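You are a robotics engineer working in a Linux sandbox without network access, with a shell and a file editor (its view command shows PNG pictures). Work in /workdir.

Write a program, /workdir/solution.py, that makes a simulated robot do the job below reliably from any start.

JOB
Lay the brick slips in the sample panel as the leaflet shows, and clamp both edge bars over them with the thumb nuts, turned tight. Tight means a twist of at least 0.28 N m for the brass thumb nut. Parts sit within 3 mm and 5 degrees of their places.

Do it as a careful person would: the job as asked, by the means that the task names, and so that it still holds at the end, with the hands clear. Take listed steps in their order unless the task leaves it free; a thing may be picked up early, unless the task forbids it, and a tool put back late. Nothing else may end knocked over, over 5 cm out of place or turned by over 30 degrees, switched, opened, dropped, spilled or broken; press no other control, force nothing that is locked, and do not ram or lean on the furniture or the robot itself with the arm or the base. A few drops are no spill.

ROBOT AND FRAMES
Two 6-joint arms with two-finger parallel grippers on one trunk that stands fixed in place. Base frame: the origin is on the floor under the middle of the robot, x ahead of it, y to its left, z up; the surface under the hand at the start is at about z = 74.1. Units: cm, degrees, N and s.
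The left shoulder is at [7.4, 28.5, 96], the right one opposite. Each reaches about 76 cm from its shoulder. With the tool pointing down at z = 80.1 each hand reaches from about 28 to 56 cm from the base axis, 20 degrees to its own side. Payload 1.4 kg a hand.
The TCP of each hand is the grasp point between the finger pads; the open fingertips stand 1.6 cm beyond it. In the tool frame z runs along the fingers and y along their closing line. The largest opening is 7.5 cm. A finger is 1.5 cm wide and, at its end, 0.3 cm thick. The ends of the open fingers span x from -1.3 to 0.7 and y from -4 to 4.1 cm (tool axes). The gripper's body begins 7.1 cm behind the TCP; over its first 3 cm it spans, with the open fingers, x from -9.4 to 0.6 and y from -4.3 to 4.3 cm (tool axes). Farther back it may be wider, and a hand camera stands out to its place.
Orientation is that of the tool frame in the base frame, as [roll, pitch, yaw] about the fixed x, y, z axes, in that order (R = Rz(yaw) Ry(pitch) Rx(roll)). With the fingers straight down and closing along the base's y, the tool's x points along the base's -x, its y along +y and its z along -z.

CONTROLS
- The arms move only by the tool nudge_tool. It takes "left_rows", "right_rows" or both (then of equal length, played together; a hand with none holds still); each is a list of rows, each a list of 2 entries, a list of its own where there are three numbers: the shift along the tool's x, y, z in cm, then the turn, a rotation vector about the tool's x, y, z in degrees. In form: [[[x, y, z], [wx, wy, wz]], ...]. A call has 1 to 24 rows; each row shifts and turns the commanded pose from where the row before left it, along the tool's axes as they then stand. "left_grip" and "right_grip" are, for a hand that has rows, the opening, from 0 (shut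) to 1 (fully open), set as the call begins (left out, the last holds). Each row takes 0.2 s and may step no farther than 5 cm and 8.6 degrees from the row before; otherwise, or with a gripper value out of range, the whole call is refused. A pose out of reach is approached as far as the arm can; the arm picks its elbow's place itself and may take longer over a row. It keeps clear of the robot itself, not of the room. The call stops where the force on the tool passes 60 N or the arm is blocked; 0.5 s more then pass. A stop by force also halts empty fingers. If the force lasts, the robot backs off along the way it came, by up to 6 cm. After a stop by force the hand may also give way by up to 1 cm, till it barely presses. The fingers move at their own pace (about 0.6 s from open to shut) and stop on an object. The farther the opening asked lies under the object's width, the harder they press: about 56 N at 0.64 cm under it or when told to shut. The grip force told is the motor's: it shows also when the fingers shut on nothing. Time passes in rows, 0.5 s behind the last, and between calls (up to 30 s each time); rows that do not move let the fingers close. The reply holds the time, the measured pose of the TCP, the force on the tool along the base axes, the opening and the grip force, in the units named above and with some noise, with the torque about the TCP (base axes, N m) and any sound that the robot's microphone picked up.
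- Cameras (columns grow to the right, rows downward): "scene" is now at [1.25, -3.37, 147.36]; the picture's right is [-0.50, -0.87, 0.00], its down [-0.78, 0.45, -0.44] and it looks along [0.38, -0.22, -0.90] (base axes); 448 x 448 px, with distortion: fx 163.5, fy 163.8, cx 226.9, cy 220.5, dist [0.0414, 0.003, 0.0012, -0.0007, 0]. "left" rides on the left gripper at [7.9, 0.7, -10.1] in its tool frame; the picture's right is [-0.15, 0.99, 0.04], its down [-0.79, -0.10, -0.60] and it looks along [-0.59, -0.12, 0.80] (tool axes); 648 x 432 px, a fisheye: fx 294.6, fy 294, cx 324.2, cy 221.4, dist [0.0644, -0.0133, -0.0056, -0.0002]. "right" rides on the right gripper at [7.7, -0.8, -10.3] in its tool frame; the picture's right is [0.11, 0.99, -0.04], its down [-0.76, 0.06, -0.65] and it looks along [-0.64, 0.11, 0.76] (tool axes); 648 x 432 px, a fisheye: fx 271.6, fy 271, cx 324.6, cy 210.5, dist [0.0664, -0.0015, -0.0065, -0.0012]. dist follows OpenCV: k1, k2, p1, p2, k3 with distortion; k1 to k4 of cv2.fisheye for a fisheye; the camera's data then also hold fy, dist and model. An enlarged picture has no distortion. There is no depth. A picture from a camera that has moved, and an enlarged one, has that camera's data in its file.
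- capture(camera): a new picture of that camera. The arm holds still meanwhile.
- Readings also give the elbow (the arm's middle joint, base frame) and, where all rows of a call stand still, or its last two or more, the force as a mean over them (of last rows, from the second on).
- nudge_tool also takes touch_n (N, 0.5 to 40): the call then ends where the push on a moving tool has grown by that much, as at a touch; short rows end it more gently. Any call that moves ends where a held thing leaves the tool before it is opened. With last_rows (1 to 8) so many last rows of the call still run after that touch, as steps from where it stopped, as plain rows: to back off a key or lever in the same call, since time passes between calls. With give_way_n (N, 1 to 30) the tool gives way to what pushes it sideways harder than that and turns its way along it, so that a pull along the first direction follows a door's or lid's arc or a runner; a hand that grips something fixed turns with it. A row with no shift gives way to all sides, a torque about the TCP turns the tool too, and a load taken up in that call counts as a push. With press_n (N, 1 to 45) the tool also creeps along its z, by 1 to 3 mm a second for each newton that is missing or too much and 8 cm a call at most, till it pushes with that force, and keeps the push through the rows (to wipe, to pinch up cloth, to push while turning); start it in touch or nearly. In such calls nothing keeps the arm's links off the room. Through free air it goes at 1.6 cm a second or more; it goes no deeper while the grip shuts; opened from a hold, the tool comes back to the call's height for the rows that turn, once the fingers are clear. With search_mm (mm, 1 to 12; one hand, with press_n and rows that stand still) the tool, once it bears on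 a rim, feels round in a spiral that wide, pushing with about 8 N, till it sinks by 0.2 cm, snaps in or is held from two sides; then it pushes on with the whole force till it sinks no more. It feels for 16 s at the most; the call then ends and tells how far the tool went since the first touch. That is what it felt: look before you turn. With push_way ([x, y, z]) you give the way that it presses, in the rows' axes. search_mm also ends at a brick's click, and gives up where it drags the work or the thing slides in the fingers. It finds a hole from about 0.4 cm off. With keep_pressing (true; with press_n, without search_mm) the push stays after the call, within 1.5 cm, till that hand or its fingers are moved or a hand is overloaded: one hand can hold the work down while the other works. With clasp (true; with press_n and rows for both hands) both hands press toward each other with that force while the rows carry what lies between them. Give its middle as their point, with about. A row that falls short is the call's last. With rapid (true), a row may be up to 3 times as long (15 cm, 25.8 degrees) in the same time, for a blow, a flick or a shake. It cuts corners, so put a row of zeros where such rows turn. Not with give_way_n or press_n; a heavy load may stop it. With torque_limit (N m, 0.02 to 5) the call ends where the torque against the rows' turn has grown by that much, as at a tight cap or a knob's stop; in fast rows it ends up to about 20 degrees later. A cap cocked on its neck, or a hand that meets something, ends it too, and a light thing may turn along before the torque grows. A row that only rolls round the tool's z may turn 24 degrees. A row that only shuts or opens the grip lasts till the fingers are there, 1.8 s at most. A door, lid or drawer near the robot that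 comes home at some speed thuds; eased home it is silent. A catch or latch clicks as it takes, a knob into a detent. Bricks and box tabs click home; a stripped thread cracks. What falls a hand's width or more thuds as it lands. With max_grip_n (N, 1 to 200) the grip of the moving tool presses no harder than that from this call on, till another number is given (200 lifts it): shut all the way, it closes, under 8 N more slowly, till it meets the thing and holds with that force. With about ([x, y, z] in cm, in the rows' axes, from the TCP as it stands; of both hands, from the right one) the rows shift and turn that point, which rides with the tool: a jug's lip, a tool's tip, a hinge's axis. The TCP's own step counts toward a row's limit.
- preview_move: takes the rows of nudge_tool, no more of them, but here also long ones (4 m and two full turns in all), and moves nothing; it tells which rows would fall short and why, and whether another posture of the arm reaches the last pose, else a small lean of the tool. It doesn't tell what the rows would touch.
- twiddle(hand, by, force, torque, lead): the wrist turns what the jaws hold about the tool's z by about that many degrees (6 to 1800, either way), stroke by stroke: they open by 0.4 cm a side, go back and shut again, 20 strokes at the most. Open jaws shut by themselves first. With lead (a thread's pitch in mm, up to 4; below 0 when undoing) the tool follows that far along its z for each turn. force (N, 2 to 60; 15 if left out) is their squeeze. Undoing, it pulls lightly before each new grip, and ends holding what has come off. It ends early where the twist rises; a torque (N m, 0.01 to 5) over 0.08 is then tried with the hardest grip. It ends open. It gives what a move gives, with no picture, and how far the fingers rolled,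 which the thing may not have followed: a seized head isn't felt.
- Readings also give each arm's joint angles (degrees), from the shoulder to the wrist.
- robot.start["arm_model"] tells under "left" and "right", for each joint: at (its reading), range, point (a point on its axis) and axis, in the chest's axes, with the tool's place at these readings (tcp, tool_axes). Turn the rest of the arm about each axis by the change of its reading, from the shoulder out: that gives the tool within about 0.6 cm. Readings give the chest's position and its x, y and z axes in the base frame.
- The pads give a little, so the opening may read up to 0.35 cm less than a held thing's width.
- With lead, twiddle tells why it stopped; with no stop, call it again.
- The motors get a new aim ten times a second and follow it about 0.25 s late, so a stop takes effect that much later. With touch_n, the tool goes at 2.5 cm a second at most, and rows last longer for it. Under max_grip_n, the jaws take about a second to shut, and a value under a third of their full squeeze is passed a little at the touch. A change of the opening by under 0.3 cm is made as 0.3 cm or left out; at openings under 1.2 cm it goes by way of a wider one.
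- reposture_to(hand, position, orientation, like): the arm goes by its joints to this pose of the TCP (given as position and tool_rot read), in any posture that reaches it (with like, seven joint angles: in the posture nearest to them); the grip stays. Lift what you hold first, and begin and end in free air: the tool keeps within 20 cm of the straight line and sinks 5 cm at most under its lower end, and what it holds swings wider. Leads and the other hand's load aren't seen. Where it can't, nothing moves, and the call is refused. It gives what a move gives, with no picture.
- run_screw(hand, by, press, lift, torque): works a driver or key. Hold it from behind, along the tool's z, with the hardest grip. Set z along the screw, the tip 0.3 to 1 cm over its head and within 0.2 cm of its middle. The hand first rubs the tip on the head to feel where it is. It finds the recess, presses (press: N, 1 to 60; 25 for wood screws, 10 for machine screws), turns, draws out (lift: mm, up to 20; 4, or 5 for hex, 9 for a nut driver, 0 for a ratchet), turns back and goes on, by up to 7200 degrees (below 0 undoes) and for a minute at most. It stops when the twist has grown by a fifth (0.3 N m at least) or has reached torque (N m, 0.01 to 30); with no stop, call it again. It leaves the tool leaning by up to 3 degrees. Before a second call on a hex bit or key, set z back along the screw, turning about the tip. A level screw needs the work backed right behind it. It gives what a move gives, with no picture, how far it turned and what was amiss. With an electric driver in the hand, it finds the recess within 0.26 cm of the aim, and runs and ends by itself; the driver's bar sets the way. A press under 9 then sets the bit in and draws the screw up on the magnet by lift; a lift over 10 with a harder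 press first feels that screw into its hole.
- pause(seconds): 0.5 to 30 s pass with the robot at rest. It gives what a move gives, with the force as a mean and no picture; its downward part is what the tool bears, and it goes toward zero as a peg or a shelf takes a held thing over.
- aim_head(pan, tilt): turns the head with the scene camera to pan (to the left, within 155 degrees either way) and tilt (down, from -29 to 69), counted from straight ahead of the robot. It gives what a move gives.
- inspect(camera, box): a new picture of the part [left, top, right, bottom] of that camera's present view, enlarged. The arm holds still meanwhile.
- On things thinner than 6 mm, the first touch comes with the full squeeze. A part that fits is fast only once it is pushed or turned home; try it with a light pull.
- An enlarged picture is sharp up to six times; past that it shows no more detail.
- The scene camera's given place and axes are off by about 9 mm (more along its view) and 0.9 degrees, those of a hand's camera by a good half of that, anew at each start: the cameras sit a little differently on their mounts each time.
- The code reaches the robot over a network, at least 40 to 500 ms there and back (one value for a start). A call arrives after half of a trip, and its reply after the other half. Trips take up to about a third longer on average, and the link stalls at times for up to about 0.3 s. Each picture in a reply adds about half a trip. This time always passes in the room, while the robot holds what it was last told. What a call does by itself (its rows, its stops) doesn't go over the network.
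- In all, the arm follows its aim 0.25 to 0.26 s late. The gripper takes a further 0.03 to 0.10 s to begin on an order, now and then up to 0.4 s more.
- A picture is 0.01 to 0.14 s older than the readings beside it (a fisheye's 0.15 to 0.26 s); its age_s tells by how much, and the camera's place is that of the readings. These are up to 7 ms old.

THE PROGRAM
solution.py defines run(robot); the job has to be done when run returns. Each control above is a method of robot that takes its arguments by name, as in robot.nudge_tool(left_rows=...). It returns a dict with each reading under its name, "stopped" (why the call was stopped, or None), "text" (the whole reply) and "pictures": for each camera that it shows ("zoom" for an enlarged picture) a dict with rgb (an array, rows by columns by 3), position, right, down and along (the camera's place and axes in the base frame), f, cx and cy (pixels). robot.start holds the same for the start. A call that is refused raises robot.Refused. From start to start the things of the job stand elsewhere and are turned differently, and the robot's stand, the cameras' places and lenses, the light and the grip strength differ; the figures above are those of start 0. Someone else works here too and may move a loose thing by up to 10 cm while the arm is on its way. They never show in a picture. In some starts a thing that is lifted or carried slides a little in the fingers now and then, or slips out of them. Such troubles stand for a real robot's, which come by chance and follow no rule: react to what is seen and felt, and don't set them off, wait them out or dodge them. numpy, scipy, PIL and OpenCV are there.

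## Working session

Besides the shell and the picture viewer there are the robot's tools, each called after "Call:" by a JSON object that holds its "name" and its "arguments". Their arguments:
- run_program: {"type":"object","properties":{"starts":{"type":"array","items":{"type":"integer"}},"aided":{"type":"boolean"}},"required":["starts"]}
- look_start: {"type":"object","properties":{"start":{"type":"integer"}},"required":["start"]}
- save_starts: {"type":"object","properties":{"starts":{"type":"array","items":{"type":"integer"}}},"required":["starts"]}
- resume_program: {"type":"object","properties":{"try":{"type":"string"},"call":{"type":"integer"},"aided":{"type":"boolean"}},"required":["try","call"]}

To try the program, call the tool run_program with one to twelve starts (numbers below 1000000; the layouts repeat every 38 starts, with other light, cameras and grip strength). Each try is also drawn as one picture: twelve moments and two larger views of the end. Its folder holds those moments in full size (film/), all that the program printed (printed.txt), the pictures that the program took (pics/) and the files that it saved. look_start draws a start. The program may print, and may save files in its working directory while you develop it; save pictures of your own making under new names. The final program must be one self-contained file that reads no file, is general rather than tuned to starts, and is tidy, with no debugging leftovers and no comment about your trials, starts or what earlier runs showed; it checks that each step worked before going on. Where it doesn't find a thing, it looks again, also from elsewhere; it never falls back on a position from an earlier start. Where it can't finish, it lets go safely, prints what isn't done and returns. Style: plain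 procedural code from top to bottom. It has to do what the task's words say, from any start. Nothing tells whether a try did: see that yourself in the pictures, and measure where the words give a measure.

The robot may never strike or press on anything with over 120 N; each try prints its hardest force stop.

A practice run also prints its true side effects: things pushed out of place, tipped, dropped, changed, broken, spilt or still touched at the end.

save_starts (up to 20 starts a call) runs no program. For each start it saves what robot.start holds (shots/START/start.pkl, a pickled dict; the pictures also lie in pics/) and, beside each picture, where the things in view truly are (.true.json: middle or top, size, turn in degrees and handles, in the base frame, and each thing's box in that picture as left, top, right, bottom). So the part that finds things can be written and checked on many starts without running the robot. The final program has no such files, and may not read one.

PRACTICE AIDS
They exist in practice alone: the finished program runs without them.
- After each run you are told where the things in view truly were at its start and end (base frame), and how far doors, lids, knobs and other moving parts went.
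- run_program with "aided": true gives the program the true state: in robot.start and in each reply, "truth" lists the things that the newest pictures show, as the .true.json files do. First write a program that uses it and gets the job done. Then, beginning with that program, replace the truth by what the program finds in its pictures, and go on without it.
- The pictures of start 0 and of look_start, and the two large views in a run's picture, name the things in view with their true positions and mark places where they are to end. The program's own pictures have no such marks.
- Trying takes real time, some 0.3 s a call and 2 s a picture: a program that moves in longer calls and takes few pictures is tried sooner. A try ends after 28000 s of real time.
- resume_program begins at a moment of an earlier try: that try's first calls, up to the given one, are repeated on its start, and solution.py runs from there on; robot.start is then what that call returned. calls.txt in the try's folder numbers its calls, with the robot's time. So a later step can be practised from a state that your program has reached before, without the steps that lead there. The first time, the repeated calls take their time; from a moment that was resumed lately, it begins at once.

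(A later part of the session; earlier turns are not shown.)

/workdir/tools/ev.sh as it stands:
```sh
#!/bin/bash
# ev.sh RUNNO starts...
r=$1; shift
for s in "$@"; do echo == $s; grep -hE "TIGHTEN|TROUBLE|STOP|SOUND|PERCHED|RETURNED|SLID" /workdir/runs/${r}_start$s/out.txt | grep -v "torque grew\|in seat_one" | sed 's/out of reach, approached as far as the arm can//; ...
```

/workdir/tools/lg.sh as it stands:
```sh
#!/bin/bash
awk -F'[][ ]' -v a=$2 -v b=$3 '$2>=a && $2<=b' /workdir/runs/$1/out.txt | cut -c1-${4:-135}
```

```bash
cd /workdir && cat src/e_arm.py; cat dev/hooks.py
```

```text
# ---------------------------------------------------------------- moving an arm

def note(hand, reply):
    """Keeps an arm's readings. The first joint has play, so it trails its motor."""
    arm, read = arms[hand], pose(reply[hand + "_position"])
    read[:3, :3] = Rotation.from_euler("xyz", reply[hand + "_tool_rot"], degrees=True).as_matrix()
    joints = joints_for(hand, read)[0]
    swung = joints[0] - arm.get("joints", joints)[0]
    arm.update(read=read, joints=joints, opening=reply[hand + "_opening"], twist=reply[hand + "_wrist_torque"][2],
               trail=np.clip(arm.get("trail", 0) - swung / BASE_PLAY, -1, 1))


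def hand_pose(hand, then=None):
    """Where the fingers are now, or were at earlier readings."""
    arm = arms[hand]
    readings = then or arm
    return true_pose(hand, arm["errors"], readings["joints"] + [readings["trail"] * BASE_PLAY, 0, 0, 0, 0, 0])


def commanded(hand):
    """Where the motors are sent: beyond the aim by what friction holds each joint back, and by
    what it gives under the force that the fingertips are to push with."""
    arm = arms[hand]
    joints = joints_for(hand, arm["aim"])[0]
    tips = (link_poses(hand, joints + np.eye(7, 6))[-1] @ pose(FINGERTIP))[:, :3, 3]
    torques = (tips[:6] - tips[6]) @ arm["push"] / np.radians(100)
    return link_poses(hand, joints + arm["drag"] + JOINT_GIVE * torques)[-1]


def send(robot, hand, aims, opening=None, push=(0, 0, 0), **options):
    """Leads the arm through the aims, which are poses as it reads them. Tells whether it got
    through without a stop."""
    arm, rows = arms[hand], []
    for aim in aims:
        before, change = commanded(hand), joints_for(hand, aim)[0] - joints_for(hand, arm["aim"])[0]
        full = JOINT_DRAG * [1, to_polar(hand, aim)[1] / 45, 1, 1, 1, 1]
        arm.update(aim=aim, drag=np.clip(arm["drag"] + 3 * change, -full, full), push=np.clip(push, arm["push"] - 2, arm["push"] + 2))
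        step = inv(before) @ commanded(hand)
        turn = turn_of(step)
        count = int(1 + max(length(step[:3, 3]) / 4.5, length(turn) / (24 if options.get("rapid") else 8)))
        rows += [[(step[:3, 3] / count @ pose(turn=turn * i / count)[:3, :3]).tolist(), (turn / count).tolist()] for i in range(count)]
    if opening is not None:
        options[hand + "_grip"] = float(min(opening / FULL_OPENING, 1))
    for first in range(0, len(rows), 24):
        reply = robot.nudge_tool(**{hand + "_rows": rows[first:first + 24]}, **options)
        note(hand, reply)
        if reply["stopped"] or "out of reach" in reply["text"]:
            arm.update(aim=arm["read"], push=np.zeros(3))
            if "robot's body" in reply["text"]:
                arm["barred"].append(hand_pose(hand))
            return False
    return True


def set_opening(robot, hand, opening, **options):
    send(robot, hand, [arms[hand]["aim"]] * 6, opening, **options)


def move(robot, hand, goal, **options):
    """Moves the hand straight by what lies between it and the goal. Of the lead that the aim
    already has, only so much is kept, which bounds the push on anything in the way."""
    arm, bound = arms[hand], np.repeat([0.6, 2], 3)
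    lead = gap(arm["read"], arm["aim"])
    step = gap(hand_pose(hand), in_reach(hand, goal)) + np.clip(lead, -bound, bound) - lead
    count = int(1 + length(step[:3]) / 1.2)
    return send(robot, hand, [stepped(arm["aim"], step * share) for share in np.linspace(0.2 / count, 1, count + 1)], **options)


def settle(robot, hand, goal, across, height, turn, tries=5):
    """Corrects the hand's pose until it is near enough to the goal."""
    goal = in_reach(hand, goal)
    for _ in range(tries):
        miss = gap(hand_pose(hand), goal)
        if is_within(miss, across, height, turn):
            return True
        move(robot, hand, goal if abs(miss[2]) > height else raised(goal, -miss[2]))
    return is_within(gap(hand_pose(hand), goal), across, height, turn)


def travel(robot, hand, goal, opening=None):
    """Takes the hand to the goal over everything on the table."""
    arm, goal = arms[hand], in_reach(hand, goal)
    way = route(hand, hand_pose(hand), goal, arm["opening"] if opening is None else opening)
    arm["aim"] = arm["read"]
    through = send(robot, hand, link_poses(hand, readings_for(hand, way)[0])[-1], opening)
    arm["aim"] = arm["read"]
    if not through or not settle(robot, hand, goal, 0.9, 0.9, 3, 3):
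        raise Trouble("the arm did not arrive")


def park(robot, hand):
    """Swings the arm aside, clear of the other arm and of the head camera's view."""
    rest = from_polar(hand, np.array([100 * SIDE[hand], 26, 0, 0, 0, 0]))
    if length(gap(hand_pose(hand), rest)[:3]) > 5:
        travel(robot, hand, rest)


# ---------------------------------------------------------------- the hand cameras

def look(robot, hand):
    """A picture by the hand's camera, with the hand itself and the lens's rim masked."""
    picture, T = prepared(robot.capture(camera=hand)["pictures"][hand]), hand_pose(hand)
    picture["camera"] = T @ arms[hand]["mount"]
    rows, columns = np.indices(picture["usable"].shape)
    picture["usable"][np.hypot(columns - picture["cx"], rows - picture["cy"]) > 1.08 * picture["f"]] = 0
    for finger in finger_points(arms[hand]["opening"]).reshape(2, -1, 3):
        finger = np.vstack([finger, finger[-2:] + [(-2.5, 0, -4), (0, 0.5, -2.4)]])
        face = finger * [1, 0, 1] + xyz(y=np.sign(finger[0, 1]) * arms[hand]["opening"] / 2)
        blot(picture, apply(T, np.vstack([finger, face])), 4)
    for y in np.arange(-12, 12, 2):
        blot(picture, apply(T, [(0.7, y + dy, z) for dy in (0, 2) for z in (-6.8, -11)]), 4)
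    return picture


def find_mount(robot, hand):
    """Measures where the camera sits on the hand, from the outline of the open fingers."""
    picture = prepared(robot.capture(camera=hand)["pictures"][hand])
    picture["camera"] = inv(arms[hand]["read"]) @ picture["camera"]
    fingers, score = fit(picture, np.eye(4), finger_edges, (0.7, 0.6, 0.7, 0.06, 0.06, 0.3))
    return score, inv(fingers) @ picture["camera"]


def calibration_views(hand):
    """Varied hand poses from which the camera sees much of the panel."""
    side, views = SIDE[hand], []
    for along, across, height, yaw, tilt in ((8, -2, 17, -20, 0), (12, 2, 10, -75, 0), (-4, -3, 9, -85, 20), (-6, -4, 10, -10, 10),
                                             (13, -3, 9, 35, -10), (11, 3, 9, 0, 30), (4, -5, 9, -120, -5), (15, -4, 7, -30, 0)):
        middle = world["panel"][:3, 3] + (across, side * along, height)
        toward = (shoulder(hand) - middle) * [1, 1, 0]
        choices = tip_pose(middle + np.arange(0, 14, 2)[:, None] * toward / length(toward), side * yaw, tilt)
        views += list(choices[strain(hand, choices) < 2][:1])
    return views


def show_panel(robot, hand):
    """Shows the panel to a hand's camera from several sides, and keeps the pictures and readings."""
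    arm, best, sights = arms[hand], 0, []
    map_obstacles()
    for view in calibration_views(hand):
        travel(robot, hand, view, FULL_OPENING)
        if best < 0.72:
            score, mount = find_mount(robot, hand)
            if score > best:
                best, arm["mount"] = score, mount
        sights.append({"joints": arm["joints"], "trail": arm["trail"], "picture": look(robot, hand)})
    park(robot, hand)
    arm["sights"] = sights


def solve_errors(hand):
    """Works out from the pictures of the panel where the fingers truly are for given readings."""
    arm = arms[hand]

    def misses(unknowns):
        arm["errors"] = unknowns * ERROR_SPREAD
        rows = [gap(hand_pose(hand, sight), T) / np.repeat([0.08, 0.15], 3) for sight, T in seen]
        return np.concatenate(rows + [unknowns])

    solution = np.zeros(len(ERROR_SPREAD))
    for shift, turn in ((1.2, 2.5), (0.5, 1.0), (0.2, 0.4)):
        seen = []
        for sight in arm["sights"]:
            T, picture = hand_pose(hand, sight), sight["picture"]
            picture["camera"] = T @ arm["mount"]
            panel, score = fit(picture, world["panel"], panel_edges, [shift] * 3 + [turn] * 3, apply(inv(world["panel"]), T[:3, 3]))
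            if score > 0.35:
                seen.append((sight, world["panel"] @ inv(panel) @ T))
        if len(seen) < 2:
            raise Trouble(f"the {hand} hand's camera does not find the panel")
        solution = least_squares(misses, solution, loss="soft_l1", f_scale=3, max_nfev=15).x
        misses(solution)



# ======== development hooks (never part of the final file)
import pickle, sys, time, os
np.set_printoptions(suppress=True, precision=2, linewidth=170)
_LOG = open('out.txt', 'w'); _FITS = []; _N = [0]; _LAST = {}
def log(*a):
    print('[%d t%.0f]' % (_N[0], _LAST.get('t', 0)), *a, file=_LOG); _LOG.flush()
class Spy:
    def __init__(s, r): s.r = r; s.start = r.start; s.Refused = r.Refused
    def __getattr__(s, n):
        def f(**k):
            rep = getattr(s.r, n)(**k); _N[0] += 1
            for key in ('t', 'truth'):
                if key in rep: _LAST[key] = rep[key]
            if 't' in rep: _LAST['rep'] = rep
            if rep.get('stopped'): log('STOP', n, rep['stopped'])
            for key in rep:
                if 'sound' in key or 'heard' in key or 'reach' in key: log('SOUND', key, rep[key])
            if n == 'inspect' and k['camera'] == 'scene':
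                p = dict(rep['pictures']['zoom']); p['rgb'] = cv2.imencode('.png', p['rgb'])[1]
                pickle.dump(dict(n=_N[0], box=k['box'], pic=p, truth=rep.get('truth')), open('scene.pkl', 'ab'))
            return rep
        return f
def overlay(picture, T, model, text='', guess=None):
    im = picture['rgb'][..., ::-1].copy(); im[picture['usable'] == 0] //= 2
    for TT, col in ((guess, (255, 80, 0)), (T, (0, 200, 0))):
        if TT is None: continue
        E = model(apply(inv(TT), picture['camera'][:3, 3]))
        for p in project(picture, apply(TT, E[:, :3])):
            if np.abs(p).max() < 2000: cv2.circle(im, (int(p[0] * 16), int(p[1] * 16)), 12 if TT is T else 6, col, -1, cv2.LINE_AA, 4)
    cv2.putText(im, text, (100, im.shape[0] - 10), 0, .6, (0, 255, 255), 2)
    return im
_fit = fit
def fit(picture, guess, model, spread, pivot=(0, 0, 0), tint=None):
    T, s = _fit(picture, guess, model, spread, pivot, tint)
    who = sys._getframe(1).f_code.co_name; loc = sys._getframe(1).f_locals
    if picture.get('model') == 'fisheye':
        meta = {k: v for k, v in picture.items() if k not in ('rgb', 'channels', 'usable')}
        pickle.dump(dict(i=len(_FITS), who=who, up=sys._getframe(2).f_code.co_name, meta=meta, key=picture['rgb'][100:300:20, 200:400:20].tobytes(), usable=cv2.imencode('.png', picture['usable'])[1],
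                         guess=guess, spread=spread, pivot=pivot, T=T, s=s, kind=loc.get('kind'), loose=loc.get('loose'), scale=world['scale'], seated=dict(world['seated'])), open('cases.pkl', 'ab'))
    if picture.get('model') == 'fisheye':
        d = gap(pose(pivot), inv(guess) @ T @ pose(pivot))
        log('   fit#%d' % len(_FITS), who, '%.2f' % s, d)
        _FITS.append(0)
        pickle.dump(cv2.imencode('.jpg', overlay(picture, T, model, '#%d %s %.2f' % (len(_FITS) - 1, who, s)), [1, 85])[1], open('fits.pkl', 'ab'))
    return T, s
NAMES = {'yellow brick slip': 'yellow slip', 'red brick slip': 'red slip', 'brown half slip': 'half slip', 'edge bar': 'edge bar', 'brass thumb nut': 'thumb nut'}
def tpose(t): return pose(t['centre'][:2] + [t['foot_top_z'][0]], (0, 0, t['yaw'] + (90 if t['name'] == 'edge bar' else 0)))
def true_world(tr):
    tr = list({(t['name'], tuple(t['centre'])): t for t in tr if 'centre' in t}.values())
    pan = [t for t in tr if t['name'] == 'sample panel'][0]
    _LAST['pan'] = pan; world['panel'] = tpose(pan); world['table height'] = world['panel'][2, 3]; world.setdefault('scale', pan['size'][0] / 45.2); world.setdefault('seated', {})
    world['parts'] = [dict(kind=NAMES[t['name']], pose=tpose(t)) for t in tr if t['name'] in NAMES and t['foot_top_z'][0] < table_height() + .5]
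    H = np.zeros(MAP_SHAPE); P = np.concatenate([map_points(), H[..., None]], -1)
    for t in tr:
        if t['name'] not in NAMES and t is not pan:
            q = np.abs(apply(inv(tpose(t)), P)); s = np.array(t['size']); ins = (q[..., 0] < s[0] / 2) & (q[..., 1] < s[1] / 2)
            H = np.maximum(H, ins * s[2] * ((1 - q[..., 1] / (s[1] / 2)) if 'leaflet' in t['name'] else 1))
    world['clutter'] = H; world['table'] = P[..., 0] > 17
def true_off(kind, t):
    for x in _LAST.get('truth') or []:
        if x['name'] == 'sample panel': _LAST['pan'] = x
    c = [x for x in _LAST.get('truth') or [] if NAMES.get(x['name']) == kind]
    if not c or 'pan' not in _LAST: return None
    return min([np.r_[apply(inv(tpose(_LAST['pan'])), x['centre']) - t[:3, 3] - (0, 0, size_of(kind)[2] / 2), x['tilt']] for x in c], key=lambda v: length(v[:3]))
def _wrap(name, after):
    f = globals()[name]
    def g(*a, **k):
        n = _N[0]
        try: r = f(*a, **k)
        except Trouble as e: log('TROUBLE in', name, e); raise
        after(r, _N[0] - n, *a, **k); return r
    globals()[name] = g
_wrap('settle', lambda r, n, robot, h, goal, *a, **k: n and log('  settle', r, n, gap(hand_pose(h), goal)))
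_wrap('move', lambda r, n, robot, h, goal, **k: log('  move', gap(hand_pose(h), goal), 'lead', gap(arms[h]['read'], arms[h]['aim'])[:3], _LAST['rep'][h + '_force']))
_wrap('line_up', lambda r, n, robot, h, p, t, *a: log('  lined', n, gap(t, inv(r) @ hand_pose(h) @ arms[h]['load']['pose']), 'true', true_off(arms[h]['load']['kind'], t)))
_wrap('pick_up', lambda r, n, robot, h, part, grip: log('PICKED', h, part['kind'], n, 'vs plan', gap(np.eye(4), grip @ arms[h]['load']['pose']), 'open', arms[h]['opening'], size_of(part['kind'])[1]))
_wrap('seat_load', lambda r, n, robot, h, seat, t: log('SEATED', h, seat, n, gap(t, world['seated'][seat]) if seat in world['seated'] else None, 'true', true_off(SEATS[seat][0], t)))
_wrap('swing', lambda r, n, robot, h, nut, turns, op, **k: log('  swing', r, n, '%.0f' % turns[-1], gap(round_nut(h, nut, turns[-1]), hand_pose(h)), 'Tz', arms[h]['twist'], arms[h]['opening'], _LAST['rep'][h + '_force']))
_wrap('start_nut', lambda r, n, robot, h, seat, turns: log('STARTED', h, seat, n, turns[0], turns[-1], 'true', true_off('thumb nut', seat_pose(seat))))
_wrap('screw_on', lambda r, n, robot, h, seat: log('SCREWED', h, seat, n))
_wrap('slide', lambda r, n, robot, h, part, press, shift: log('SLID', h, part['kind'], n, shift, part['pose'][:2, 3]))
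_wrap('set_down', lambda r, n, robot, h, spot: log('SETDOWN', h, n, spot[:2, 3]))
_wrap('travel', lambda r, n, robot, h, goal, *a: log('  travel', h, n, goal[:3, 3], arms[h]['joints'].round()))
_wrap('solve_errors', lambda r, n, h: log('CALIBRATED', h, '%.3f' % world['scale'], arms[h]['errors'].round(1)))
_wrap('sight_seated', lambda r, n, robot, h, kind, p, t, d: r[2] and log('PERCHED', gap(t, r[1]), 'true', true_off(kind, t)))
_adv = advance
def advance(robot, kind):
    pickle.dump((_N[0], {k: v for k, v in world.items() if k not in ('heights', 'heights with margin', 'room', 'views', 'before nuts')}, {h: {k: v for k, v in a.items() if k != 'sights'} for h, a in arms.items()}), gzip.open('states.pkl.gz', 'ab'))
    log('ADVANCE', kind)
    return _adv(robot, kind)
import gzip

def _parts(): return [(p['kind'][0], p['pose'][:2, 3].round(1).tolist(), *(['perched'] if p.get('perched') else [])) for p in world['parts']]
_wrap('survey', lambda r, n, robot: log('SURVEY', sorted(world['seated']), world['panel'][:3, 3], _parts(), 'MISSING' * any(map(is_missing, KINDS))))
_wrap('search', lambda r, n, robot, place: log('SEARCH', place, n, _parts()))
_wrap('gauge', lambda r, n, robot: log('GAUGED', '%.3f' % world['scale'], table_height()))
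_wrap('return_to', lambda r, n, robot, part, seat: log('RETURNED', seat))
_wrap('seat_one', lambda r, n, robot, kind: None)
_wrap('tighten', lambda r, n, robot, h, nut, turns, running: log('TIGHTEN', r, n, running, arms[h]['twist']))
_wrap('draw', lambda r, n, robot, h, *a: log('  DRAWN', r))
def true_nuts(): return [(np.round(x['centre'], 1).tolist(), round(x['tilt'])) for x in _LAST.get('truth') or [] if x['name'] == 'brass thumb nut']
_sp = sight_part; _fp = fit_part
def sight_part(robot, h, part, *a):
    global fit, fit_part
    if part['kind'] != 'thumb nut': return _sp(robot, h, part, *a)
    got = []
    def rec(picture, *b):
        r = _fp(picture, *b); got.append((r[1], r[0], picture)); return r
    keep, fit, fit_part, guess = fit, _fit, rec, part['pose']
    try: _sp(robot, h, part, *a)
    finally:
        fit, fit_part = keep, _fp
        s, T, picture = max(got, key=lambda g: g[0])
        log('NUTSEEN', tipping(T), ground_under(T)[:3, 3] - (0, 0, table_height()), turn_of(ground_under(T))[2].round(), '#%d' % len(_FITS), ' '.join('%.2f' % max([g[0] for g in got if tipping(g[1]) == k] + [0]) for k in (0, 90, 180)), true_nuts())
        meta = {k: v for k, v in picture.items() if k not in ('rgb', 'channels', 'usable')}
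        pickle.dump(dict(i=len(_FITS), meta=meta, rgb=cv2.imencode('.png', picture['rgb'])[1], usable=cv2.imencode('.png', picture['usable'])[1], guess=guess, T=T, s=s, scale=world['scale']), open('nutcases.pkl', 'ab'))
        _FITS.append(0)
        pickle.dump(cv2.imencode('.jpg', overlay(picture, T, nut_edges, '#%d nut %d %.2f' % (len(_FITS) - 1, tipping(T), s)), [1, 85])[1], open('fits.pkl', 'ab'))
```

```bash
cd /workdir && tools/lg.sh 049_start19 545 800 200 | grep -v "  swing\|  move\|  travel\|settle"
```

```text
[548 t867] SEARCH [19.   -9.62 74.04] 6 [('t', [63.4, -19.0])]
[553 t883] SEARCH [ 19.   -59.62  74.04] 5 [('t', [63.4, -19.0])]
[557 t897] SEARCH [19.   16.38 74.04] 4 [('t', [63.4, -19.0])]
[561 t912] SEARCH [ 40.   -59.62  74.04] 4 [('t', [63.4, -19.0])]
[563 t917] SEARCH [ 40.   -33.62  74.04] 2 [('t', [63.4, -19.0])]
[566 t925] SEARCH [40.   -9.62 74.04] 3 [('t', [63.4, -19.0])]
[571 t943] SEARCH [40.   16.38 74.04] 5 [('t', [63.4, -19.0])]
[571 t943] SEARCH [ 62.   -59.62  74.04] 0 [('t', [63.4, -19.0])]
[576 t960] SEARCH [ 62.   -33.62  74.04] 5 [('t', [63.4, -19.0])]
[578 t963] SEARCH [62.   -9.62 74.04] 2 [('t', [63.4, -19.0])]
[583 t981] SEARCH [62.   16.38 74.04] 5 [('t', [63.4, -19.0])]
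[583 t981] ADVANCE thumb nut
[588 t999] NUTSEEN 0 [ 63.39 -19.12  -0.68] 0.0 #326 0.61 0.39 0.00 [([61.4, -23.3, 75.2], 90), ([64.0, -17.0, 74.7], 0)]
[590 t1002] NUTSEEN 0 [ 63.7  -18.97  -0.15] 0.0 #327 0.63 0.00 0.00 [([61.4, -23.3, 75.2], 90), ([64.0, -17.0, 74.7], 0)]
[594 t1007]    fit#328 fit_part 0.48 [ 0.   -0.    0.   -0.08 -0.33  0.  ]
[594 t1007]    fit#329 fit_part 0.65 [ 0.1  -0.01  0.02  0.01  0.06 -0.  ]
[594 t1007] PICKED right thumb nut 6 vs plan [ 0.1  -0.01 -0.13 -0.24  0.35  0.17] open 2.35 2.4722807017543857
[596 t1011]    fit#330 fit_part 0.68 [-0.    0.   -0.    0.01  0.07 -0.  ]
[600 t1018] SETDOWN right 6 [ 47. -51.]
[600 t1018] ADVANCE thumb nut
[602 t1021] NUTSEEN 0 [ 46.99 -51.    -0.32] 0.0 #331 0.78 0.36 0.15 [([61.4, -23.3, 75.2], 90), ([47.4, -48.8, 74.7], 0)]
[604 t1023] NUTSEEN 0 [ 46.85 -50.95  -0.42] 0.0 #332 0.83 0.00 0.00 [([61.4, -23.3, 75.2], 90), ([47.4, -48.8, 74.7], 0)]
[609 t1029]    fit#333 fit_part 0.00 [-0.    0.   -0.   -0.02 -0.01  0.  ]
[609 t1029]    fit#334 fit_part 0.38 [ 0.09 -0.24  0.01 -0.07  0.    0.  ]
[609 t1029] PICKED right thumb nut 7 vs plan [ 0.08 -0.2   0.13 -0.08  0.06 -0.15] open 2.35 2.4722807017543857
[611 t1035]    fit#335 fit_part 0.30 [ 0.   -0.    0.    0.02 -0.06  0.  ]
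[611 t1035]    fit#336 fit_part 0.31 [-0.01 -0.    0.01  0.02 -0.06  0.  ]
[611 t1035]    fit#337 fit_panel 0.74 [-0.09  0.06 -0.08  0.16 -0.23  0.08]
[614 t1038]    fit#338 fit_part 0.69 [-0.   -0.    0.    0.11 -0.15  0.  ]
[614 t1038]    fit#339 fit_panel 0.78 [-0.02 -0.1   0.04 -0.01 -0.02 -0.07]
[617 t1040]    fit#340 fit_part 0.69 [-0.   -0.    0.    0.09 -0.16 -0.  ]
[617 t1040]    fit#341 fit_panel 0.79 [-0.02  0.    0.07  0.01  0.02 -0.04]
[617 t1040]   lined 5 [ 0.01  0.03  0.03 -0.    0.22 -0.24] true [ 0.21 -0.08  0.36  0.  ]
[625 t1054] STARTED right 11 16 156 12 true [-0.08  0.05  0.56  0.  ]
[661 t1158] STOP nudge_tool stopped in row 5 (right hand): the torque grew by the amount asked; the commanded pose is now the measured one
[667 t1165] TIGHTEN True 6 0.09 0.56
[669 t1168] SCREWED right 11 60
[669 t1168] TROUBLE in seat_one no loose thumb nut is in sight
[677 t1177] SURVEY [0, 1, 2, 3, 4, 5, 6, 7, 8, 9, 11] [ 42.35 -21.62  74.04] [] MISSING
[680 t1187] SEARCH [ 19.   -33.62  74.04] 3 []
[683 t1196] SEARCH [19.   -9.62 74.04] 3 []
[686 t1205] SEARCH [ 19.   -59.62  74.04] 3 []
[690 t1219] SEARCH [19.   16.38 74.04] 4 []
[694 t1234] SEARCH [ 40.   -59.62  74.04] 4 []
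[696 t1238] SEARCH [ 40.   -33.62  74.04] 2 []
[698 t1242] SEARCH [40.   -9.62 74.04] 2 []
[703 t1260] SEARCH [40.   16.38 74.04] 5 []
[703 t1260] SEARCH [ 62.   -59.62  74.04] 0 []
[708 t1277] SEARCH [ 62.   -33.62  74.04] 5 []
[710 t1281] SEARCH [62.   -9.62 74.04] 2 []
[715 t1299] SEARCH [62.   16.38 74.04] 5 []
[715 t1299] TROUBLE in seat_one no loose thumb nut is in sight
[721 t1308] SURVEY [0, 1, 2, 3, 4, 5, 6, 7, 8, 9, 11] [ 42.35 -21.62  74.04] [] MISSING
[724 t1318] SEARCH [ 19.   -33.62  74.04] 3 []
[730 t1337] SEARCH [19.   -9.62 74.04] 6 []
[735 t1354] SEARCH [ 19.   -59.62  74.04] 5 []
[739 t1368] SEARCH [19.   16.38 74.04] 4 []
[743 t1383] SEARCH [ 40.   -59.62  74.04] 4 []
[746 t1391] SEARCH [ 40.   -33.62  74.04] 3 [('t', [45.0, -44.7])]
[746 t1391] ADVANCE thumb nut
[748 t1395] NUTSEEN 0 [ 43.87 -41.64   3.22] -0.0 #342 0.65 0.42 0.00 [([61.4, -23.3, 75.2], 90), ([44.3, -39.5, 78.2], 0)]
[750 t1397] NUTSEEN 0 [ 43.95 -41.59   3.46] 0.0 #343 0.81 0.00 0.00 [([61.4, -23.3, 75.2], 90), ([44.3, -39.5, 78.2], 0)]
[756 t1405]    fit#344 fit_part 0.54 [ 0.    0.   -0.   -0.02  0.09  0.  ]
[756 t1405]    fit#345 fit_part 0.56 [ 0.02  0.   -0.01  0.06  0.02  0.  ]
[756 t1405] PICKED right thumb nut 8 vs plan [ 0.   -0.1   0.28 -0.07 -0.12 -0.2 ] open 2.37 2.4722807017543857
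[761 t1416] TROUBLE in travel the arm did not arrive
[761 t1416] TROUBLE in start_nut the arm did not arrive
[761 t1416] TROUBLE in screw_on the arm did not arrive
[761 t1416] TROUBLE in seat_one the arm did not arrive
[766 t1424]    fit#346 fit_part 0.44 [-0.   -0.   -0.    0.11 -0.15  0.  ]
[766 t1424]    fit#347 fit_part 0.68 [-0.08 -0.02 -0.02  0.07  0.    0.  ]
[770 t1431] SETDOWN right 7 [29.  3.]
[776 t1442] SURVEY [0, 1, 2, 3, 4, 5, 6, 7, 8, 9, 11] [30.42 22.57 74.04] [('t', [21.5, 41.0], 'perched')] 
[776 t1442] ADVANCE thumb nut
[778 t1450] NUTSEEN 180 [21.25 40.65  2.97] -0.0 #348 0.38 0.43 0.47 [([61.4, -23.3, 75.2], 90), ([29.7, 4.4, 78.3], 0)]
[778 t1450] ADVANCE thumb nut
[780 t1456] NUTSEEN 90 [21.04 38.64  2.96] 151.0 #349 0.00 0.46 0.10 [([61.4, -23.3, 75.2], 90), ([29.7, 4.4, 78.3], 0)]
[780 t1456] ADVANCE thumb nut
[782 t1464] NUTSEEN 90 [22.55 40.82  2.93] 78.0 #350 0.38 0.46 0.43 [([61.4, -23.3, 75.2], 90), ([29.7, 4.4, 78.3], 0)]
[782 t1464] ADVANCE thumb nut
[784 t1472] NUTSEEN 90 [21.21 40.05  2.94] 176.0 #351 0.34 0.53 0.03 [([61.4, -23.3, 75.2], 90), ([29.7, 4.4, 78.3], 0)]
[784 t1472] ADVANCE thumb nut
[786 t1479] NUTSEEN 90 [20.93 39.8   3.  ] 174.0 #352 0.27 0.46 0.01 [([61.4, -23.3, 75.2], 90), ([29.7, 4.4, 78.3], 0)]
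[788 t1482] NUTSEEN 90 [20.89 40.    3.03] 177.0 #353 0.00 0.44 0.00 [([61.4, -23.3, 75.2], 90), ([29.7, 4.4, 78.3], 0)]
[791 t1487] TROUBLE in pick_up the thumb nut is not in the fingers
[791 t1487] TROUBLE in seat_one the thumb nut is not in the fingers
[799 t1496] SURVEY [0, 1, 2, 3, 4, 5, 6, 7, 8, 9, 11] [30.42 22.57 74.04] [('t', [19.5, 7.8], 'perched')] 
[799 t1496] ADVANCE thumb nut
[799 t1496] TROUBLE in seat_one no thumb nut can be reached
```

```bash
cd /workdir && tools/lg.sh 049_start19 372 412 150; tools/ev.sh 049 21 18 20 22
```

```text
[375 t587]   move [ 0.33 -0.4   0.37 -0.72 -1.3  -0.32] lead [-0.29  0.17 -0.25] [-0.4, -0.8, -3.2]
[375 t587]   DRAWN [0.25 0.15 0.  ]
[376 t587]    fit#258 fit_panel 0.81 [-0.01 -0.05  0.    0.06 -0.01  0.  ]
[376 t587]    fit#259 fit_part 0.69 [-0.1   0.07  0.02 -0.01 -0.03 -0.11]
[376 t587]    fit#260 fit_part 0.49 [-0.35  0.08 -0.01 -0.   -0.03 -0.28]
[376 t587]    fit#261 fit_part 0.48 [ 0.21  0.06  0.02  0.01 -0.06  0.41]
[376 t587]    fit#262 fit_part 0.30 [-0.23 -0.22  0.   -0.03  0.   -0.1 ]
[376 t587]    fit#263 fit_part 0.29 [-0.21  0.42 -0.03  0.01 -0.01 -0.41]
[376 t587] SEATED left 5 45 [-0.1   0.07  0.02 -0.01 -0.03 -0.11] true [-0.06 -0.07  0.04  0.  ]
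[376 t587] ADVANCE half slip
[378 t598]   travel left 2 [ 1.49 55.61 97.6 ] [-96.   9.  95.  78.  93.   1.]
[380 t605]   travel right 2 [ 59.34 -54.83  82.38] [-32.  73.  30.  69.  74. 111.]
[381 t605]    fit#264 fit_part 0.85 [ 0.72 -0.94  0.31 -0.04 -0.01 -0.22]
[382 t607]   move [ 0.82 -0.25  0.26 -0.06 -0.29  0.36] lead [0.17 0.04 0.25] [-2.3, 0.6, -0.1]
[383 t607]    fit#265 fit_part 0.85 [ 0.21 -0.17  0.04 -0.09 -0.05  0.12]
[384 t608]   move [ 0.21  0.03  0.52 -0.18 -0.4  -0.14] lead [0.38 0.06 0.78] [3.7, -2.9, -2.8]
[384 t608]   settle True 1 [ 1.04 -0.36  0.82 -0.18 -0.4  -0.14]
[385 t610]   move [ 0.55 -0.26 -0.08  0.07  0.49  0.23] lead [0.29 0.09 0.49] [1.4, -0.8, -0.3]
[385 t610] TROUBLE in pick_up the fingers do not get round the half slip
[385 t610] TROUBLE in seat_one the fingers do not get round the half slip
[386 t612]   move [-0.09 -0.17 -0.01 -0.02 -0.11 -0.31] lead [0.27 0.2  0.5 ] [2.2, -0.2, -2.0]
[387 t613]   move [-0.07  0.14 -0.24  0.15  0.27 -0.2 ] lead [0.2  0.34 0.26] [-0.5, 0.7, 0.2]
[389 t621]   travel right 2 [  1.49 -55.61  97.6 ] [-101.    2.  102.   72.   93.    3.]
[393 t621] SURVEY [0, 1, 2, 3, 4, 5, 6] [ 42.35 -21.62  74.04] [('h', [60.9, -53.4]), ('e', [27.5, -12.6]), ('t', [63.4, -19.0]), ('t', [60.7, -24.8])
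[393 t621] ADVANCE half slip
[395 t632]   travel right 2 [ 59.4  -54.69  82.38] [-32.  69.  38.  65.  74. 112.]
[396 t632]    fit#266 fit_part 0.85 [ 0.51 -0.63  0.1  -0.03 -0.   -0.76]
[397 t634]   move [ 0.07  0.07 -0.13 -0.05  0.16  0.13] lead [ 0.01  0.08 -0.16] [-5.3, 3.5, 1.7]
[398 t634]    fit#267 fit_part 0.86 [ 0.29 -0.69  0.17 -0.08 -0.07 -0.31]
[399 t636]   move [ 0.56 -0.33  0.08 -0.01 -0.2   0.07] lead [ 0.07 -0.01 -0.08] [-2.8, 1.0, 1.7]
[399 t636] TROUBLE in pick_up the fingers do not get round the half slip
[399 t636] TROUBLE in seat_one the fingers do not get round the half slip
[400 t638]   move [-0.13  0.08  0.04  0.45  0.36 -0.19] lead [ 0.01  0.36 -0.05] [7.2, -4.7, 0.2]
[401 t639]   move [-0.01  0.    0.06 -0.    0.    0.  ] lead [0.   0.36 0.01] [4.2, -2.7, -1.4]
[403 t646]   travel right 2 [  1.49 -55.61  97.6 ] [-101.    3.  101.   73.   93.    3.]
[407 t646] SURVEY [0, 1, 2, 3, 4, 5, 6] [ 42.35 -21.62  74.04] [('h', [60.8, -53.3]), ('e', [27.5, -12.6]), ('e', [44.6, -60.0]), ('t', [63.4, -19.0])
[407 t646] ADVANCE half slip
[409 t658]   travel right 2 [ 59.7  -54.19  82.29] [-28.  67.  38.  56.  60. -58.]
[410 t658]    fit#268 fit_part 0.82 [ 0.77 -0.52  0.05 -0.18 -0.31  0.15]
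[411 t659]   move [ 0.17  0.02 -0.08  0.24 -0.13 -0.05] lead [ 0.08  0.05 -0.08] [-3.5, 1.9, 0.6]
[412 t659]    fit#269 fit_part 0.74 [ 0.47 -0.63  0.39 -0.32 -0.3  -0.06]
== 21
[380 t624] SLID left half slip 9 [-7.61  2.47  0.  ] [55.98 26.38]
[555 t952] TIGHTEN True 12 0.06 0.53
[565 t977] SOUND left hand  row 1 (row 1: the arm can't take that pose from this posture; short by 0.4 cm and 0.0 degrees)
[575 t988] TROUBLE in pick_up the fingers do not get round the thumb nut
[714 t1271] TIGHTEN True 11 0.095 0.61
== 18
[17 t44] TROUBLE in travel the arm did not arrive
[19 t51] SOUND left hand  row 5 (row 5: joint 4 at its end (1 is at the shoulder); short by 2.1 cm and 3.0 degrees)
[19 t51] TROUBLE in travel the arm did not arrive
[30 t77] TROUBLE in travel the arm did not arrive
[32 t85] SOUND left hand  row 4 (row 4: joint 4 at its end (1 is at the shoulder); short by 1.1 cm and 1.0 degrees)
[32 t85] TROUBLE in travel the arm did not arrive
[592 t1158] TIGHTEN True 5 0.06 0.51
[692 t1409] TIGHTEN True 5 0.08 0.54
== 20
[159 t342] TROUBLE in line_up the panel is not where it was
[159 t342] TROUBLE in seat_load the panel is not where it was
[205 t422] PERCHED [-0.07  0.04  0.31 -8.02  0.01  0.11] true [-0.02 -0.    0.09  0.  ]
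[223 t454] SLID right red slip 9 [-2.6  1.5  0. ] [ 52.3  -31.81]
[388 t746] SLID left half slip 10 [-9.53  5.5   0.  ] [53.69 15.73]
[422 t800] PERCHED [-0.59  0.05  0.38  0.    4.96 -0.07] true [-0.02 -0.05  0.09  0.  ]
[475 t909] SLID right edge bar 10 [  1.25 -11.93   0.  ] [ 22.83 -46.92]
[594 t1173] TIGHTEN True 8 0.08 0.57
[675 t1378] TIGHTEN True 8 0.06 0.43
== 22
[294 t449] PERCHED [-0.19  0.    0.37 -0.    4.52 -0.03] true [ 0.14 -0.07  0.11  0.  ]
[604 t977] TIGHTEN True 9 0.07 0.54
[637 t1040] TROUBLE in start_nut the panel is not where it was
[637 t1040] TROUBLE in screw_on the panel is not where it was
[741 t1257] TIGHTEN True 8 0.06 0.52
```

```bash
cd /workdir && tools/lg.sh 049_start21 556 600 170 | grep -v "swing"; echo; tools/lg.sh 049_start18 0 50 170 | grep -v "fit#"
```

```text
[557 t955]   move [ 0.16  0.    0.37  0.3  -0.58  0.05] lead [ 0.26 -0.02  0.55] [-1.7, -0.8, -2.6]
[557 t955] SCREWED right 11 70
[557 t955] ADVANCE thumb nut
[559 t963]   travel right 2 [  1.49 -55.61  97.6 ] [-101.    7.   98.   73.   88.    3.]
[561 t974]   travel left 2 [56.15  7.21 83.23] [  29.   68.   32.   78.   90. -105.]
[562 t974] NUTSEEN 0 [56.6   7.32  0.04] -0.0 #323 0.82 0.37 0.28 [([56.6, 7.8, 75.5], 0), ([42.3, -26.9, 79.2], 0)]
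[563 t976]   move [ 0.24 -0.22 -0.01 -0.19  0.17  0.18] lead [ 0.01 -0.07 -0.03] [1.9, -0.8, -0.3]
[564 t976] NUTSEEN 0 [57.16  7.11  0.27] -0.0 #324 0.84 0.00 0.00 [([56.6, 7.8, 75.5], 0), ([42.3, -26.9, 79.2], 0)]
[565 t977] SOUND left hand out of reach, approached as far as the arm can row 1 (row 1: the arm can't take that pose from this posture; short by 0.4 cm and 0.0 degrees)
[565 t977]   move [ 0.77 -0.4  -1.95 -0.17  0.27  0.2 ] lead [0. 0. 0.] [0.6, 1.0, 0.6]
[566 t978]   move [ 0.23 -0.16 -1.34 -0.24  0.06  0.13] lead [ 0.18 -0.27 -1.33] [-6.8, 2.8, 4.8]
[567 t980]   move [ 0.16 -0.11 -1.34 -0.18  0.13  0.13] lead [ 0.3  -0.47 -1.94] [-3.5, 1.4, 6.6]
[568 t981]   move [ 0.15 -0.12 -1.35 -0.12  0.21 -0.31] lead [ 0.46 -0.55 -1.95] [-1.4, 0.5, 7.1]
[569 t982]   move [ 0.24 -0.13 -1.34 -0.1   0.06  0.1 ] lead [ 0.69 -0.69 -1.94] [2.5, -1.8, 7.0]
[570 t983]   move [ 0.25 -0.14 -1.3  -0.17 -0.01  0.13] lead [ 0.84 -0.77 -1.9 ] [-4.9, 2.9, 7.1]
[570 t983]   settle False 5 [ 0.82 -0.39 -1.3  -0.17 -0.01  0.13]
[571 t984]   move [ 0.15 -0.1  -1.33 -0.11  0.06  0.05] lead [ 0.74 -0.72 -1.93] [-3.5, 2.2, 6.5]
[572 t985]   move [ 0.15 -0.1  -1.34 -0.11  0.06  0.05] lead [ 0.74 -0.7  -1.94] [-2.9, 0.9, 6.0]
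[573 t986]   move [ 0.14 -0.11 -1.35 -0.1   0.06  0.05] lead [ 0.73 -0.71 -1.95] [-1.7, 1.5, 6.1]
[574 t987]   move [ 0.16 -0.12 -1.36 -0.1   0.06  0.05] lead [ 0.75 -0.72 -1.96] [1.9, -1.2, 6.3]
[575 t988]   move [ 0.16 -0.13 -1.35 -0.1   0.06  0.05] lead [ 0.75 -0.73 -1.95] [0.2, -0.4, 7.3]
[575 t988]   settle False 5 [ 0.72 -0.38 -1.35 -0.1   0.06  0.05]
[575 t988] TROUBLE in pick_up the fingers do not get round the thumb nut
[575 t988] TROUBLE in seat_one the fingers do not get round the thumb nut
[576 t991]   move [-0.19  0.42  1.1   0.61 -1.79 -0.19] lead [0.37 0.01 0.54] [0.7, 0.2, -0.8]
[577 t992]   move [-0.22  0.1  -0.48  0.55  0.72 -0.11] lead [0.09 0.11 0.05] [7.7, -4.9, 0.5]
[579 t1002]   travel left 2 [ 1.49 55.61 97.6 ] [-100.    9.   96.   73.   92.    0.]
[583 t1002] SURVEY [0, 1, 2, 3, 4, 5, 6, 7, 8, 9, 11] [42.57 -6.25 75.28] [('t', [56.1, 7.2])] 
[583 t1002] ADVANCE thumb nut
[585 t1016]   travel left 2 [56.15  7.22 83.23] [  29.   69.   30.   79.   90. -105.]
[586 t1016] NUTSEEN 0 [56.67  7.34  0.12] -0.0 #325 0.78 0.35 0.28 [([56.6, 7.8, 75.5], 0), ([42.3, -26.9, 79.2], 0)]
[587 t1019]   move [ 0.38  0.07  0.03 -0.23  0.28  0.26] lead [-0.01 -0.    0.01] [2.5, -1.2, 0.4]
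[588 t1019] NUTSEEN 0 [57.18  7.19  0.24] -0.0 #326 0.86 0.00 0.00 [([56.6, 7.8, 75.5], 0), ([42.3, -26.9, 79.2], 0)]
[589 t1020]   move [ 0.07 -0.09  0.32  0.24 -0.44  0.13] lead [ 0.06 -0.11  0.34] [0.7, -0.3, -0.1]
[589 t1020]   settle True 1 [ 0.87 -0.45  0.46  0.24 -0.44  0.13]
[590 t1022]   move [ 0.41 -0.29 -0.61  0.12  0.47 -0.42] lead [ 0.05  0.1  -0.29] [-2.6, 1.4, 2.1]
[591 t1023]   move [-0.29  0.09 -0.29  0.35  0.68  0.18] lead [-0.26  0.21 -0.59] [-0.2, 0.4, 2.9]
[591 t1023]   settle True 1 [ 0.24 -0.14 -0.29  0.35  0.68  0.18]
[592 t1024]   move [-0.46  0.08 -0.06  0.26  1.17  0.06] lead [-0.76  0.24 -0.66] [0.5, 0.1, 1.9]
[593 t1025]   move [-0.36  0.04 -0.33  0.19  0.96 -0.  ] lead [-0.99  0.25 -0.93] [-1.3, -0.1, 1.3]
[594 t1026]   move [-0.42  0.04 -0.35  0.18  1.1  -0.07] lead [-1.    0.36 -0.95] [1.4, -1.4, 1.0]
[595 t1027]   move [-0.4   0.02 -0.32  0.12  1.03 -0.06] lead [-1.01  0.37 -0.92] [0.8, -0.1, 2.0]
[596 t1028]   move [-0.33 -0.05 -0.11 -0.09  0.95  0.01] lead [-0.96  0.37 -0.71] [1.2, 0.7, 0.3]
[596 t1028]   settle False 5 [ 0.19 -0.29 -0.43 -0.09  0.95  0.01]
[598 t1032]   move [ 1.13 -0.57  0.87 -0.82 -1.54 -0.37] lead [-0.01 -0.31  0.42] [6.2, -3.6, -2.1]
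[599 t1032]    fit#327 fit_part 0.15 [ 0.   -0.   -0.   -0.   -0.01 -0.  ]
[599 t1032]    fit#328 fit_part 0.75 [-0.2  -0.21  0.04 -0.08  0.1   0.  ]
[599 t1032] PICKED left thumb nut 13 vs plan [-0.13 -0.14 -0.03 -0.85 -0.08  0.17] open 2.48 2.604561403508772

[2 t9]   travel left 2 [ 1.49 55.61 97.6 ] [-100.    7.   98.   75.   90.    0.]
[3 t14]   travel right 1 [  1.49 -55.61  97.6 ] [-100.    7.   99.   75.   90.   -0.]
[12 t16] SURVEY [] [ 41.   -19.03  74.1 ] [('h', [64.3, -58.9]), ('r', [38.2, 31.6]), ('r', [43.1, -62.6]), ('h', [54.8, -50.6]), ('y', [30.1, -53.8]), ('h', [56.5, 29.3]
[15 t41]   move [-0.77  0.77  0.12  1.67  1.94  0.25] lead [-0.87  0.69  0.12] [-5.7, 4.4, -3.5]
[16 t42]   move [-0.78  0.75  0.28  1.72  1.5   0.26] lead [-1.44  1.3   0.4 ] [-2.3, 2.0, -3.7]
[17 t44]   move [-0.91  0.79  0.12  1.52  1.58 -0.34] lead [-1.51  1.39  0.52] [-6.6, 6.7, -4.6]
[17 t44]   settle False 3 [-0.91  0.79  0.63  1.52  1.58 -0.34]
[17 t44] TROUBLE in travel the arm did not arrive
[19 t51] SOUND left hand out of reach, approached as far as the arm can row 5 (row 5: joint 4 at its end (1 is at the shoulder); short by 2.1 cm and 3.0 degrees)
[19 t51] TROUBLE in travel the arm did not arrive
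[21 t58]   move [ 0.14  0.17 -0.15 -0.1  -0.02 -0.24] lead [ 0.02  0.14 -0.15] [-0.6, -1.5, 1.1]
[21 t58]   settle True 1 [ 0.14  0.17 -0.15 -0.1  -0.02 -0.24]
[21 t58]   travel left 2 [ 1.49 55.61 97.6 ] [-100.    7.   98.   75.   90.   -0.]
[25 t58] SURVEY [] [ 41.   -19.03  74.1 ] [('r', [38.2, 31.6]), ('h', [64.3, -58.9]), ('r', [43.1, -62.6]), ('h', [54.8, -50.6]), ('y', [30.1, -53.8]), ('h', [56.5, 29.3]
[28 t75]   move [-0.86  0.78  0.3   1.54  1.89 -0.12] lead [-0.86  0.78  0.3 ] [-2.2, 2.9, -3.3]
[29 t76]   move [-0.92  0.94 -0.06  1.95  1.84  0.33] lead [-1.6   1.47  0.24] [2.0, -1.4, -0.2]
[30 t77]   move [-1.06  1.05  0.13  1.89  1.97  0.06] lead [-1.74  1.58  0.37] [-5.7, 7.1, -4.5]
[30 t77]   settle False 3 [-1.06  1.05  0.53  1.89  1.97  0.06]
[30 t77] TROUBLE in travel the arm did not arrive
[32 t85] SOUND left hand out of reach, approached as far as the arm can row 4 (row 4: joint 4 at its end (1 is at the shoulder); short by 1.1 cm and 1.0 degrees)
[32 t85] TROUBLE in travel the arm did not arrive
[34 t91]   move [ 0.19  0.06 -0.18 -0.35  0.24 -0.64] lead [ 0.07  0.03 -0.18] [-1.4, -1.1, 1.1]
[34 t91]   settle True 1 [ 0.19  0.06 -0.18 -0.35  0.24 -0.64]
[34 t91]   travel left 2 [ 1.49 55.61 97.6 ] [-100.    7.   98.   75.   90.    0.]
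[38 t91] SURVEY [] [ 41.   -19.03  74.1 ] [('h', [64.3, -58.9]), ('r', [38.2, 31.6]), ('r', [43.1, -62.6]), ('h', [54.8, -50.6]), ('y', [30.1, -53.8]), ('h', [56.5, 29.3]
[40 t107]   travel left 2 [32.73 -3.23 92.7 ] [48. 47. 51. 80. 90. 28.]
[43 t112]   travel left 1 [38.76 -2.78 85.7 ] [ 47.  60.  42.  79.  90. -28.]
[45 t115]   travel left 1 [ 33.82 -15.63  84.6 ] [ 58.  58.  49.  56.  81. -25.]
[48 t123]   travel left 2 [38.23 -5.87 84.68] [40. 60. 47. 76. 80. 74.]
[50 t127]   travel left 1 [43.2  -8.03 84.49] [ 49.  53.  60.  47. 112.  46.]
```

```bash
cd /workdir && sed -n 13,20p runs/049_start18/calls.txt | cut -c1-600; ls runs/049_start18/film; tools/lg.sh 049_start18 12 12 600; tools/lg.sh 049_start18 38 38 600; grep -n "^18 \|^ *18:" layouts.txt | cut -c1-600
```

```text
13 34.7 s nudge_tool
14 40.0 s nudge_tool
15 41.2 s nudge_tool
16 42.5 s nudge_tool
17 43.7 s nudge_tool
18 49.4 s nudge_tool
19 51.3 s nudge_tool
20 56.0 s nudge_tool
00_0s.png
01_49s.png
02_102s.png
03_178s.png
04_254s.png
05_356s.png
06_490s.png
07_676s.png
08_889s.png
09_1097s.png
10_1282s.png
11_1426s.png
[12 t16] SURVEY [] [ 41.   -19.03  74.1 ] [('h', [64.3, -58.9]), ('r', [38.2, 31.6]), ('r', [43.1, -62.6]), ('h', [54.8, -50.6]), ('y', [30.1, -53.8]), ('h', [56.5, 29.3]), ('e', [24.8, 1.8]), ('y', [40.8, 18.2]), ('e', [24.5, -24.4]), ('t', [55.5, -22.5]), ('h', [44.3, 9.6]), ('t', [56.6, -7.9])] 
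[38 t91] SURVEY [] [ 41.   -19.03  74.1 ] [('h', [64.3, -58.9]), ('r', [38.2, 31.6]), ('r', [43.1, -62.6]), ('h', [54.8, -50.6]), ('y', [30.1, -53.8]), ('h', [56.5, 29.3]), ('e', [24.8, 1.8]), ('y', [40.8, 18.2]), ('e', [24.5, -24.4]), ('h', [44.3, 9.7]), ('t', [55.5, -22.5]), ('t', [56.6, -7.9])] 
```

View /workdir/runs/049_start18/film/01_49s.png

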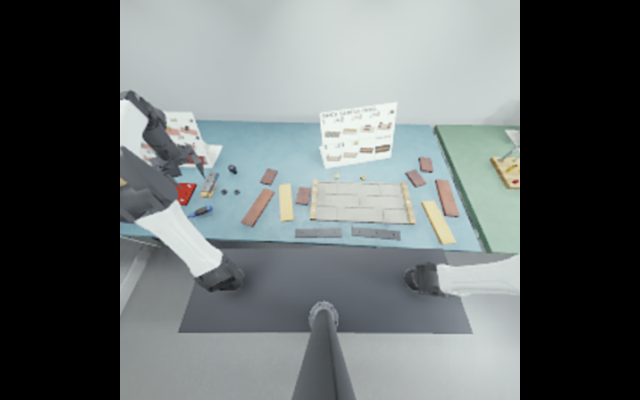

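```bash
cd /workdir && cat tools/srch.py tools/mk.sh tools/ed.py exp/u.py exp/s3.py; cat tools/st.py
```

```text
exec(open('/workdir/tools/sv.py').read())
import json
def loadpic(run,name):
    j=json.load(open(f'/workdir/runs/{run}/pics/{name}.json'));j['rgb']=cv2.imread(f'/workdir/runs/{run}/pics/{name}.png')[...,::-1].copy();return j
class Fake:
    def __init__(s,p): s.p=p
    def capture(s,camera): return {'pictures':{camera:s.p}}
def restore(run,k):
    n,w,a=states(run)[k];world.clear();world.update(w);arms.update(a);[x.setdefault('barred',[]) for x in a.values()];map_obstacles();return n
def put_arm(run,name):
    s=int(run.split('start')[1]);st=pickle.load(open(f'/workdir/shots/{s}/start.pkl','rb'));h=name.split('_')[1]
    note(h,st);m=inv(arms[h]['read'])@prepared(st['pictures'][h])['camera']
    p=loadpic(run,name);read=prepared(p)['camera']@inv(m);arms[h].update(read=read,joints=joints_for(h,read)[0],opening=7.5,trail=0)
    return h,Fake(p)
def hview(run,name):
    h,r=put_arm(run,name);view=plan_view([look(r,h)])
    rows, columns = np.indices(view["usable"].shape)
    view["usable"][np.hypot(columns - view["cx"], rows - view["cy"]) > 1.4 * view["f"]] = 0
    for leaflet in world["leaflets"]: blot(view, leaflet, 3)
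    return view
def dbg(view,kind):
    maps, colour = edge_maps(view), colours(view)
    least_clear, least_score, least_seen, least_coloured = SIGNS[kind]
    coloured, edges = has_colour(kind, colour) & (view["usable"] > 0), part_edges(kind, FAR_ABOVE, False)
    where = (cv2.blur(np.float32(coloured), (13, 13))[::2, ::2] > 0.7 * least_coloured)
    for guess in best_places(maps, edges, np.arange(0, 1 if kind == "thumb nut" else 180, 3), where, least_clear)[:5]:
        T, score = fit(view, guess, lambda _: edges, (0.4, 0.4, 0.5, 0, 0, 2 * (kind != "thumb nut")))
        seen = share(view, view["usable"], kind, T)
        print('  ',T[:3,3],'%.0f'%heading(T),'score %.2f seen %.2f col %.2f'%(score,seen,share(view, coloured, kind, T)/max(seen,.01)),np.median(sample(colour,top_pixels(view,kind,T)).reshape(-1,3),0))
    im=view['rgb'][...,::-1].copy();im[view['usable']==0]//=2;im2=im.copy();im2[coloured]=(0,255,0)
    c=int(view['cx']);return np.hstack([i[330:80:-1,c+170:c-170:-1] for i in (im,im2)])
#!/bin/bash
# mk.sh exp [state.pkl]
cd /workdir; cat src/[a-g]_*.py dev/hooks.py $1 > solution.py
if [ -n "$2" ]; then python3 -c "
import zlib,base64,sys
print('\nimport zlib,base64\nSTATE=zlib.decompress(base64.b64decode(%r))'%base64.b64encode(zlib.compress(open('$2','rb').read())))" >> solution.py; fi
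cd /tmp; python3 -c "exec(open('/workdir/solution.py').read())"
import re
def sub(f,a,b,n=1):
    s=open(f).read();assert a in s,(f,a);open(f,'w').write(s.replace(a,b,n))
def subfn(f,name,new):
    s=open(f).read()
    i=s.index('\ndef %s('%name)+1;m=re.search(r'\n\n\n',s[i:]);j=i+m.start() if m else len(s)
    open(f,'w').write(s[:i]+new.strip('\n')+s[j:] if new else s[:i]+s[j+3:])
A,B,C,D,E,F,G=['/workdir/src/'+n+'.py' for n in 'a_geom b_vision c_survey d_plan e_arm f_skills g_main'.split()]

_run=run
def run(robot): _run(Spy(robot))

def resume(robot):
    w,a=pickle.loads(STATE);world.clear();world.update(w);arms.update(a)
    for h in SIDE: note(h,robot.start);arms[h].setdefault('barred',[])
    map_obstacles()
def run_down(robot,hand,*a): open_and_leave(robot,hand,3.5)
NUT_ASIDE=[(0.7,0),(0,-.5),(-.35,0)]+NUT_ASIDE
def run(robot):
    resume(robot);robot=Spy(robot)
    advance(robot,'thumb nut')
import sys,pickle,gzip
run,n=sys.argv[1],int(sys.argv[2]);f=gzip.open(f'/workdir/runs/{run}/states.pkl.gz')
while True:
    k,w,a=pickle.load(f)
    if k==n: break
p=pickle.load(open('/workdir/shots/%s/start.pkl'%run.split('start')[1],'rb'))['pictures']['scene'];w['lens']=dict(f=p['f'],cy=p['cy'],rgb=p['rgb']*0)
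pickle.dump((w,a),open('/tmp/state.pkl','wb'))
```

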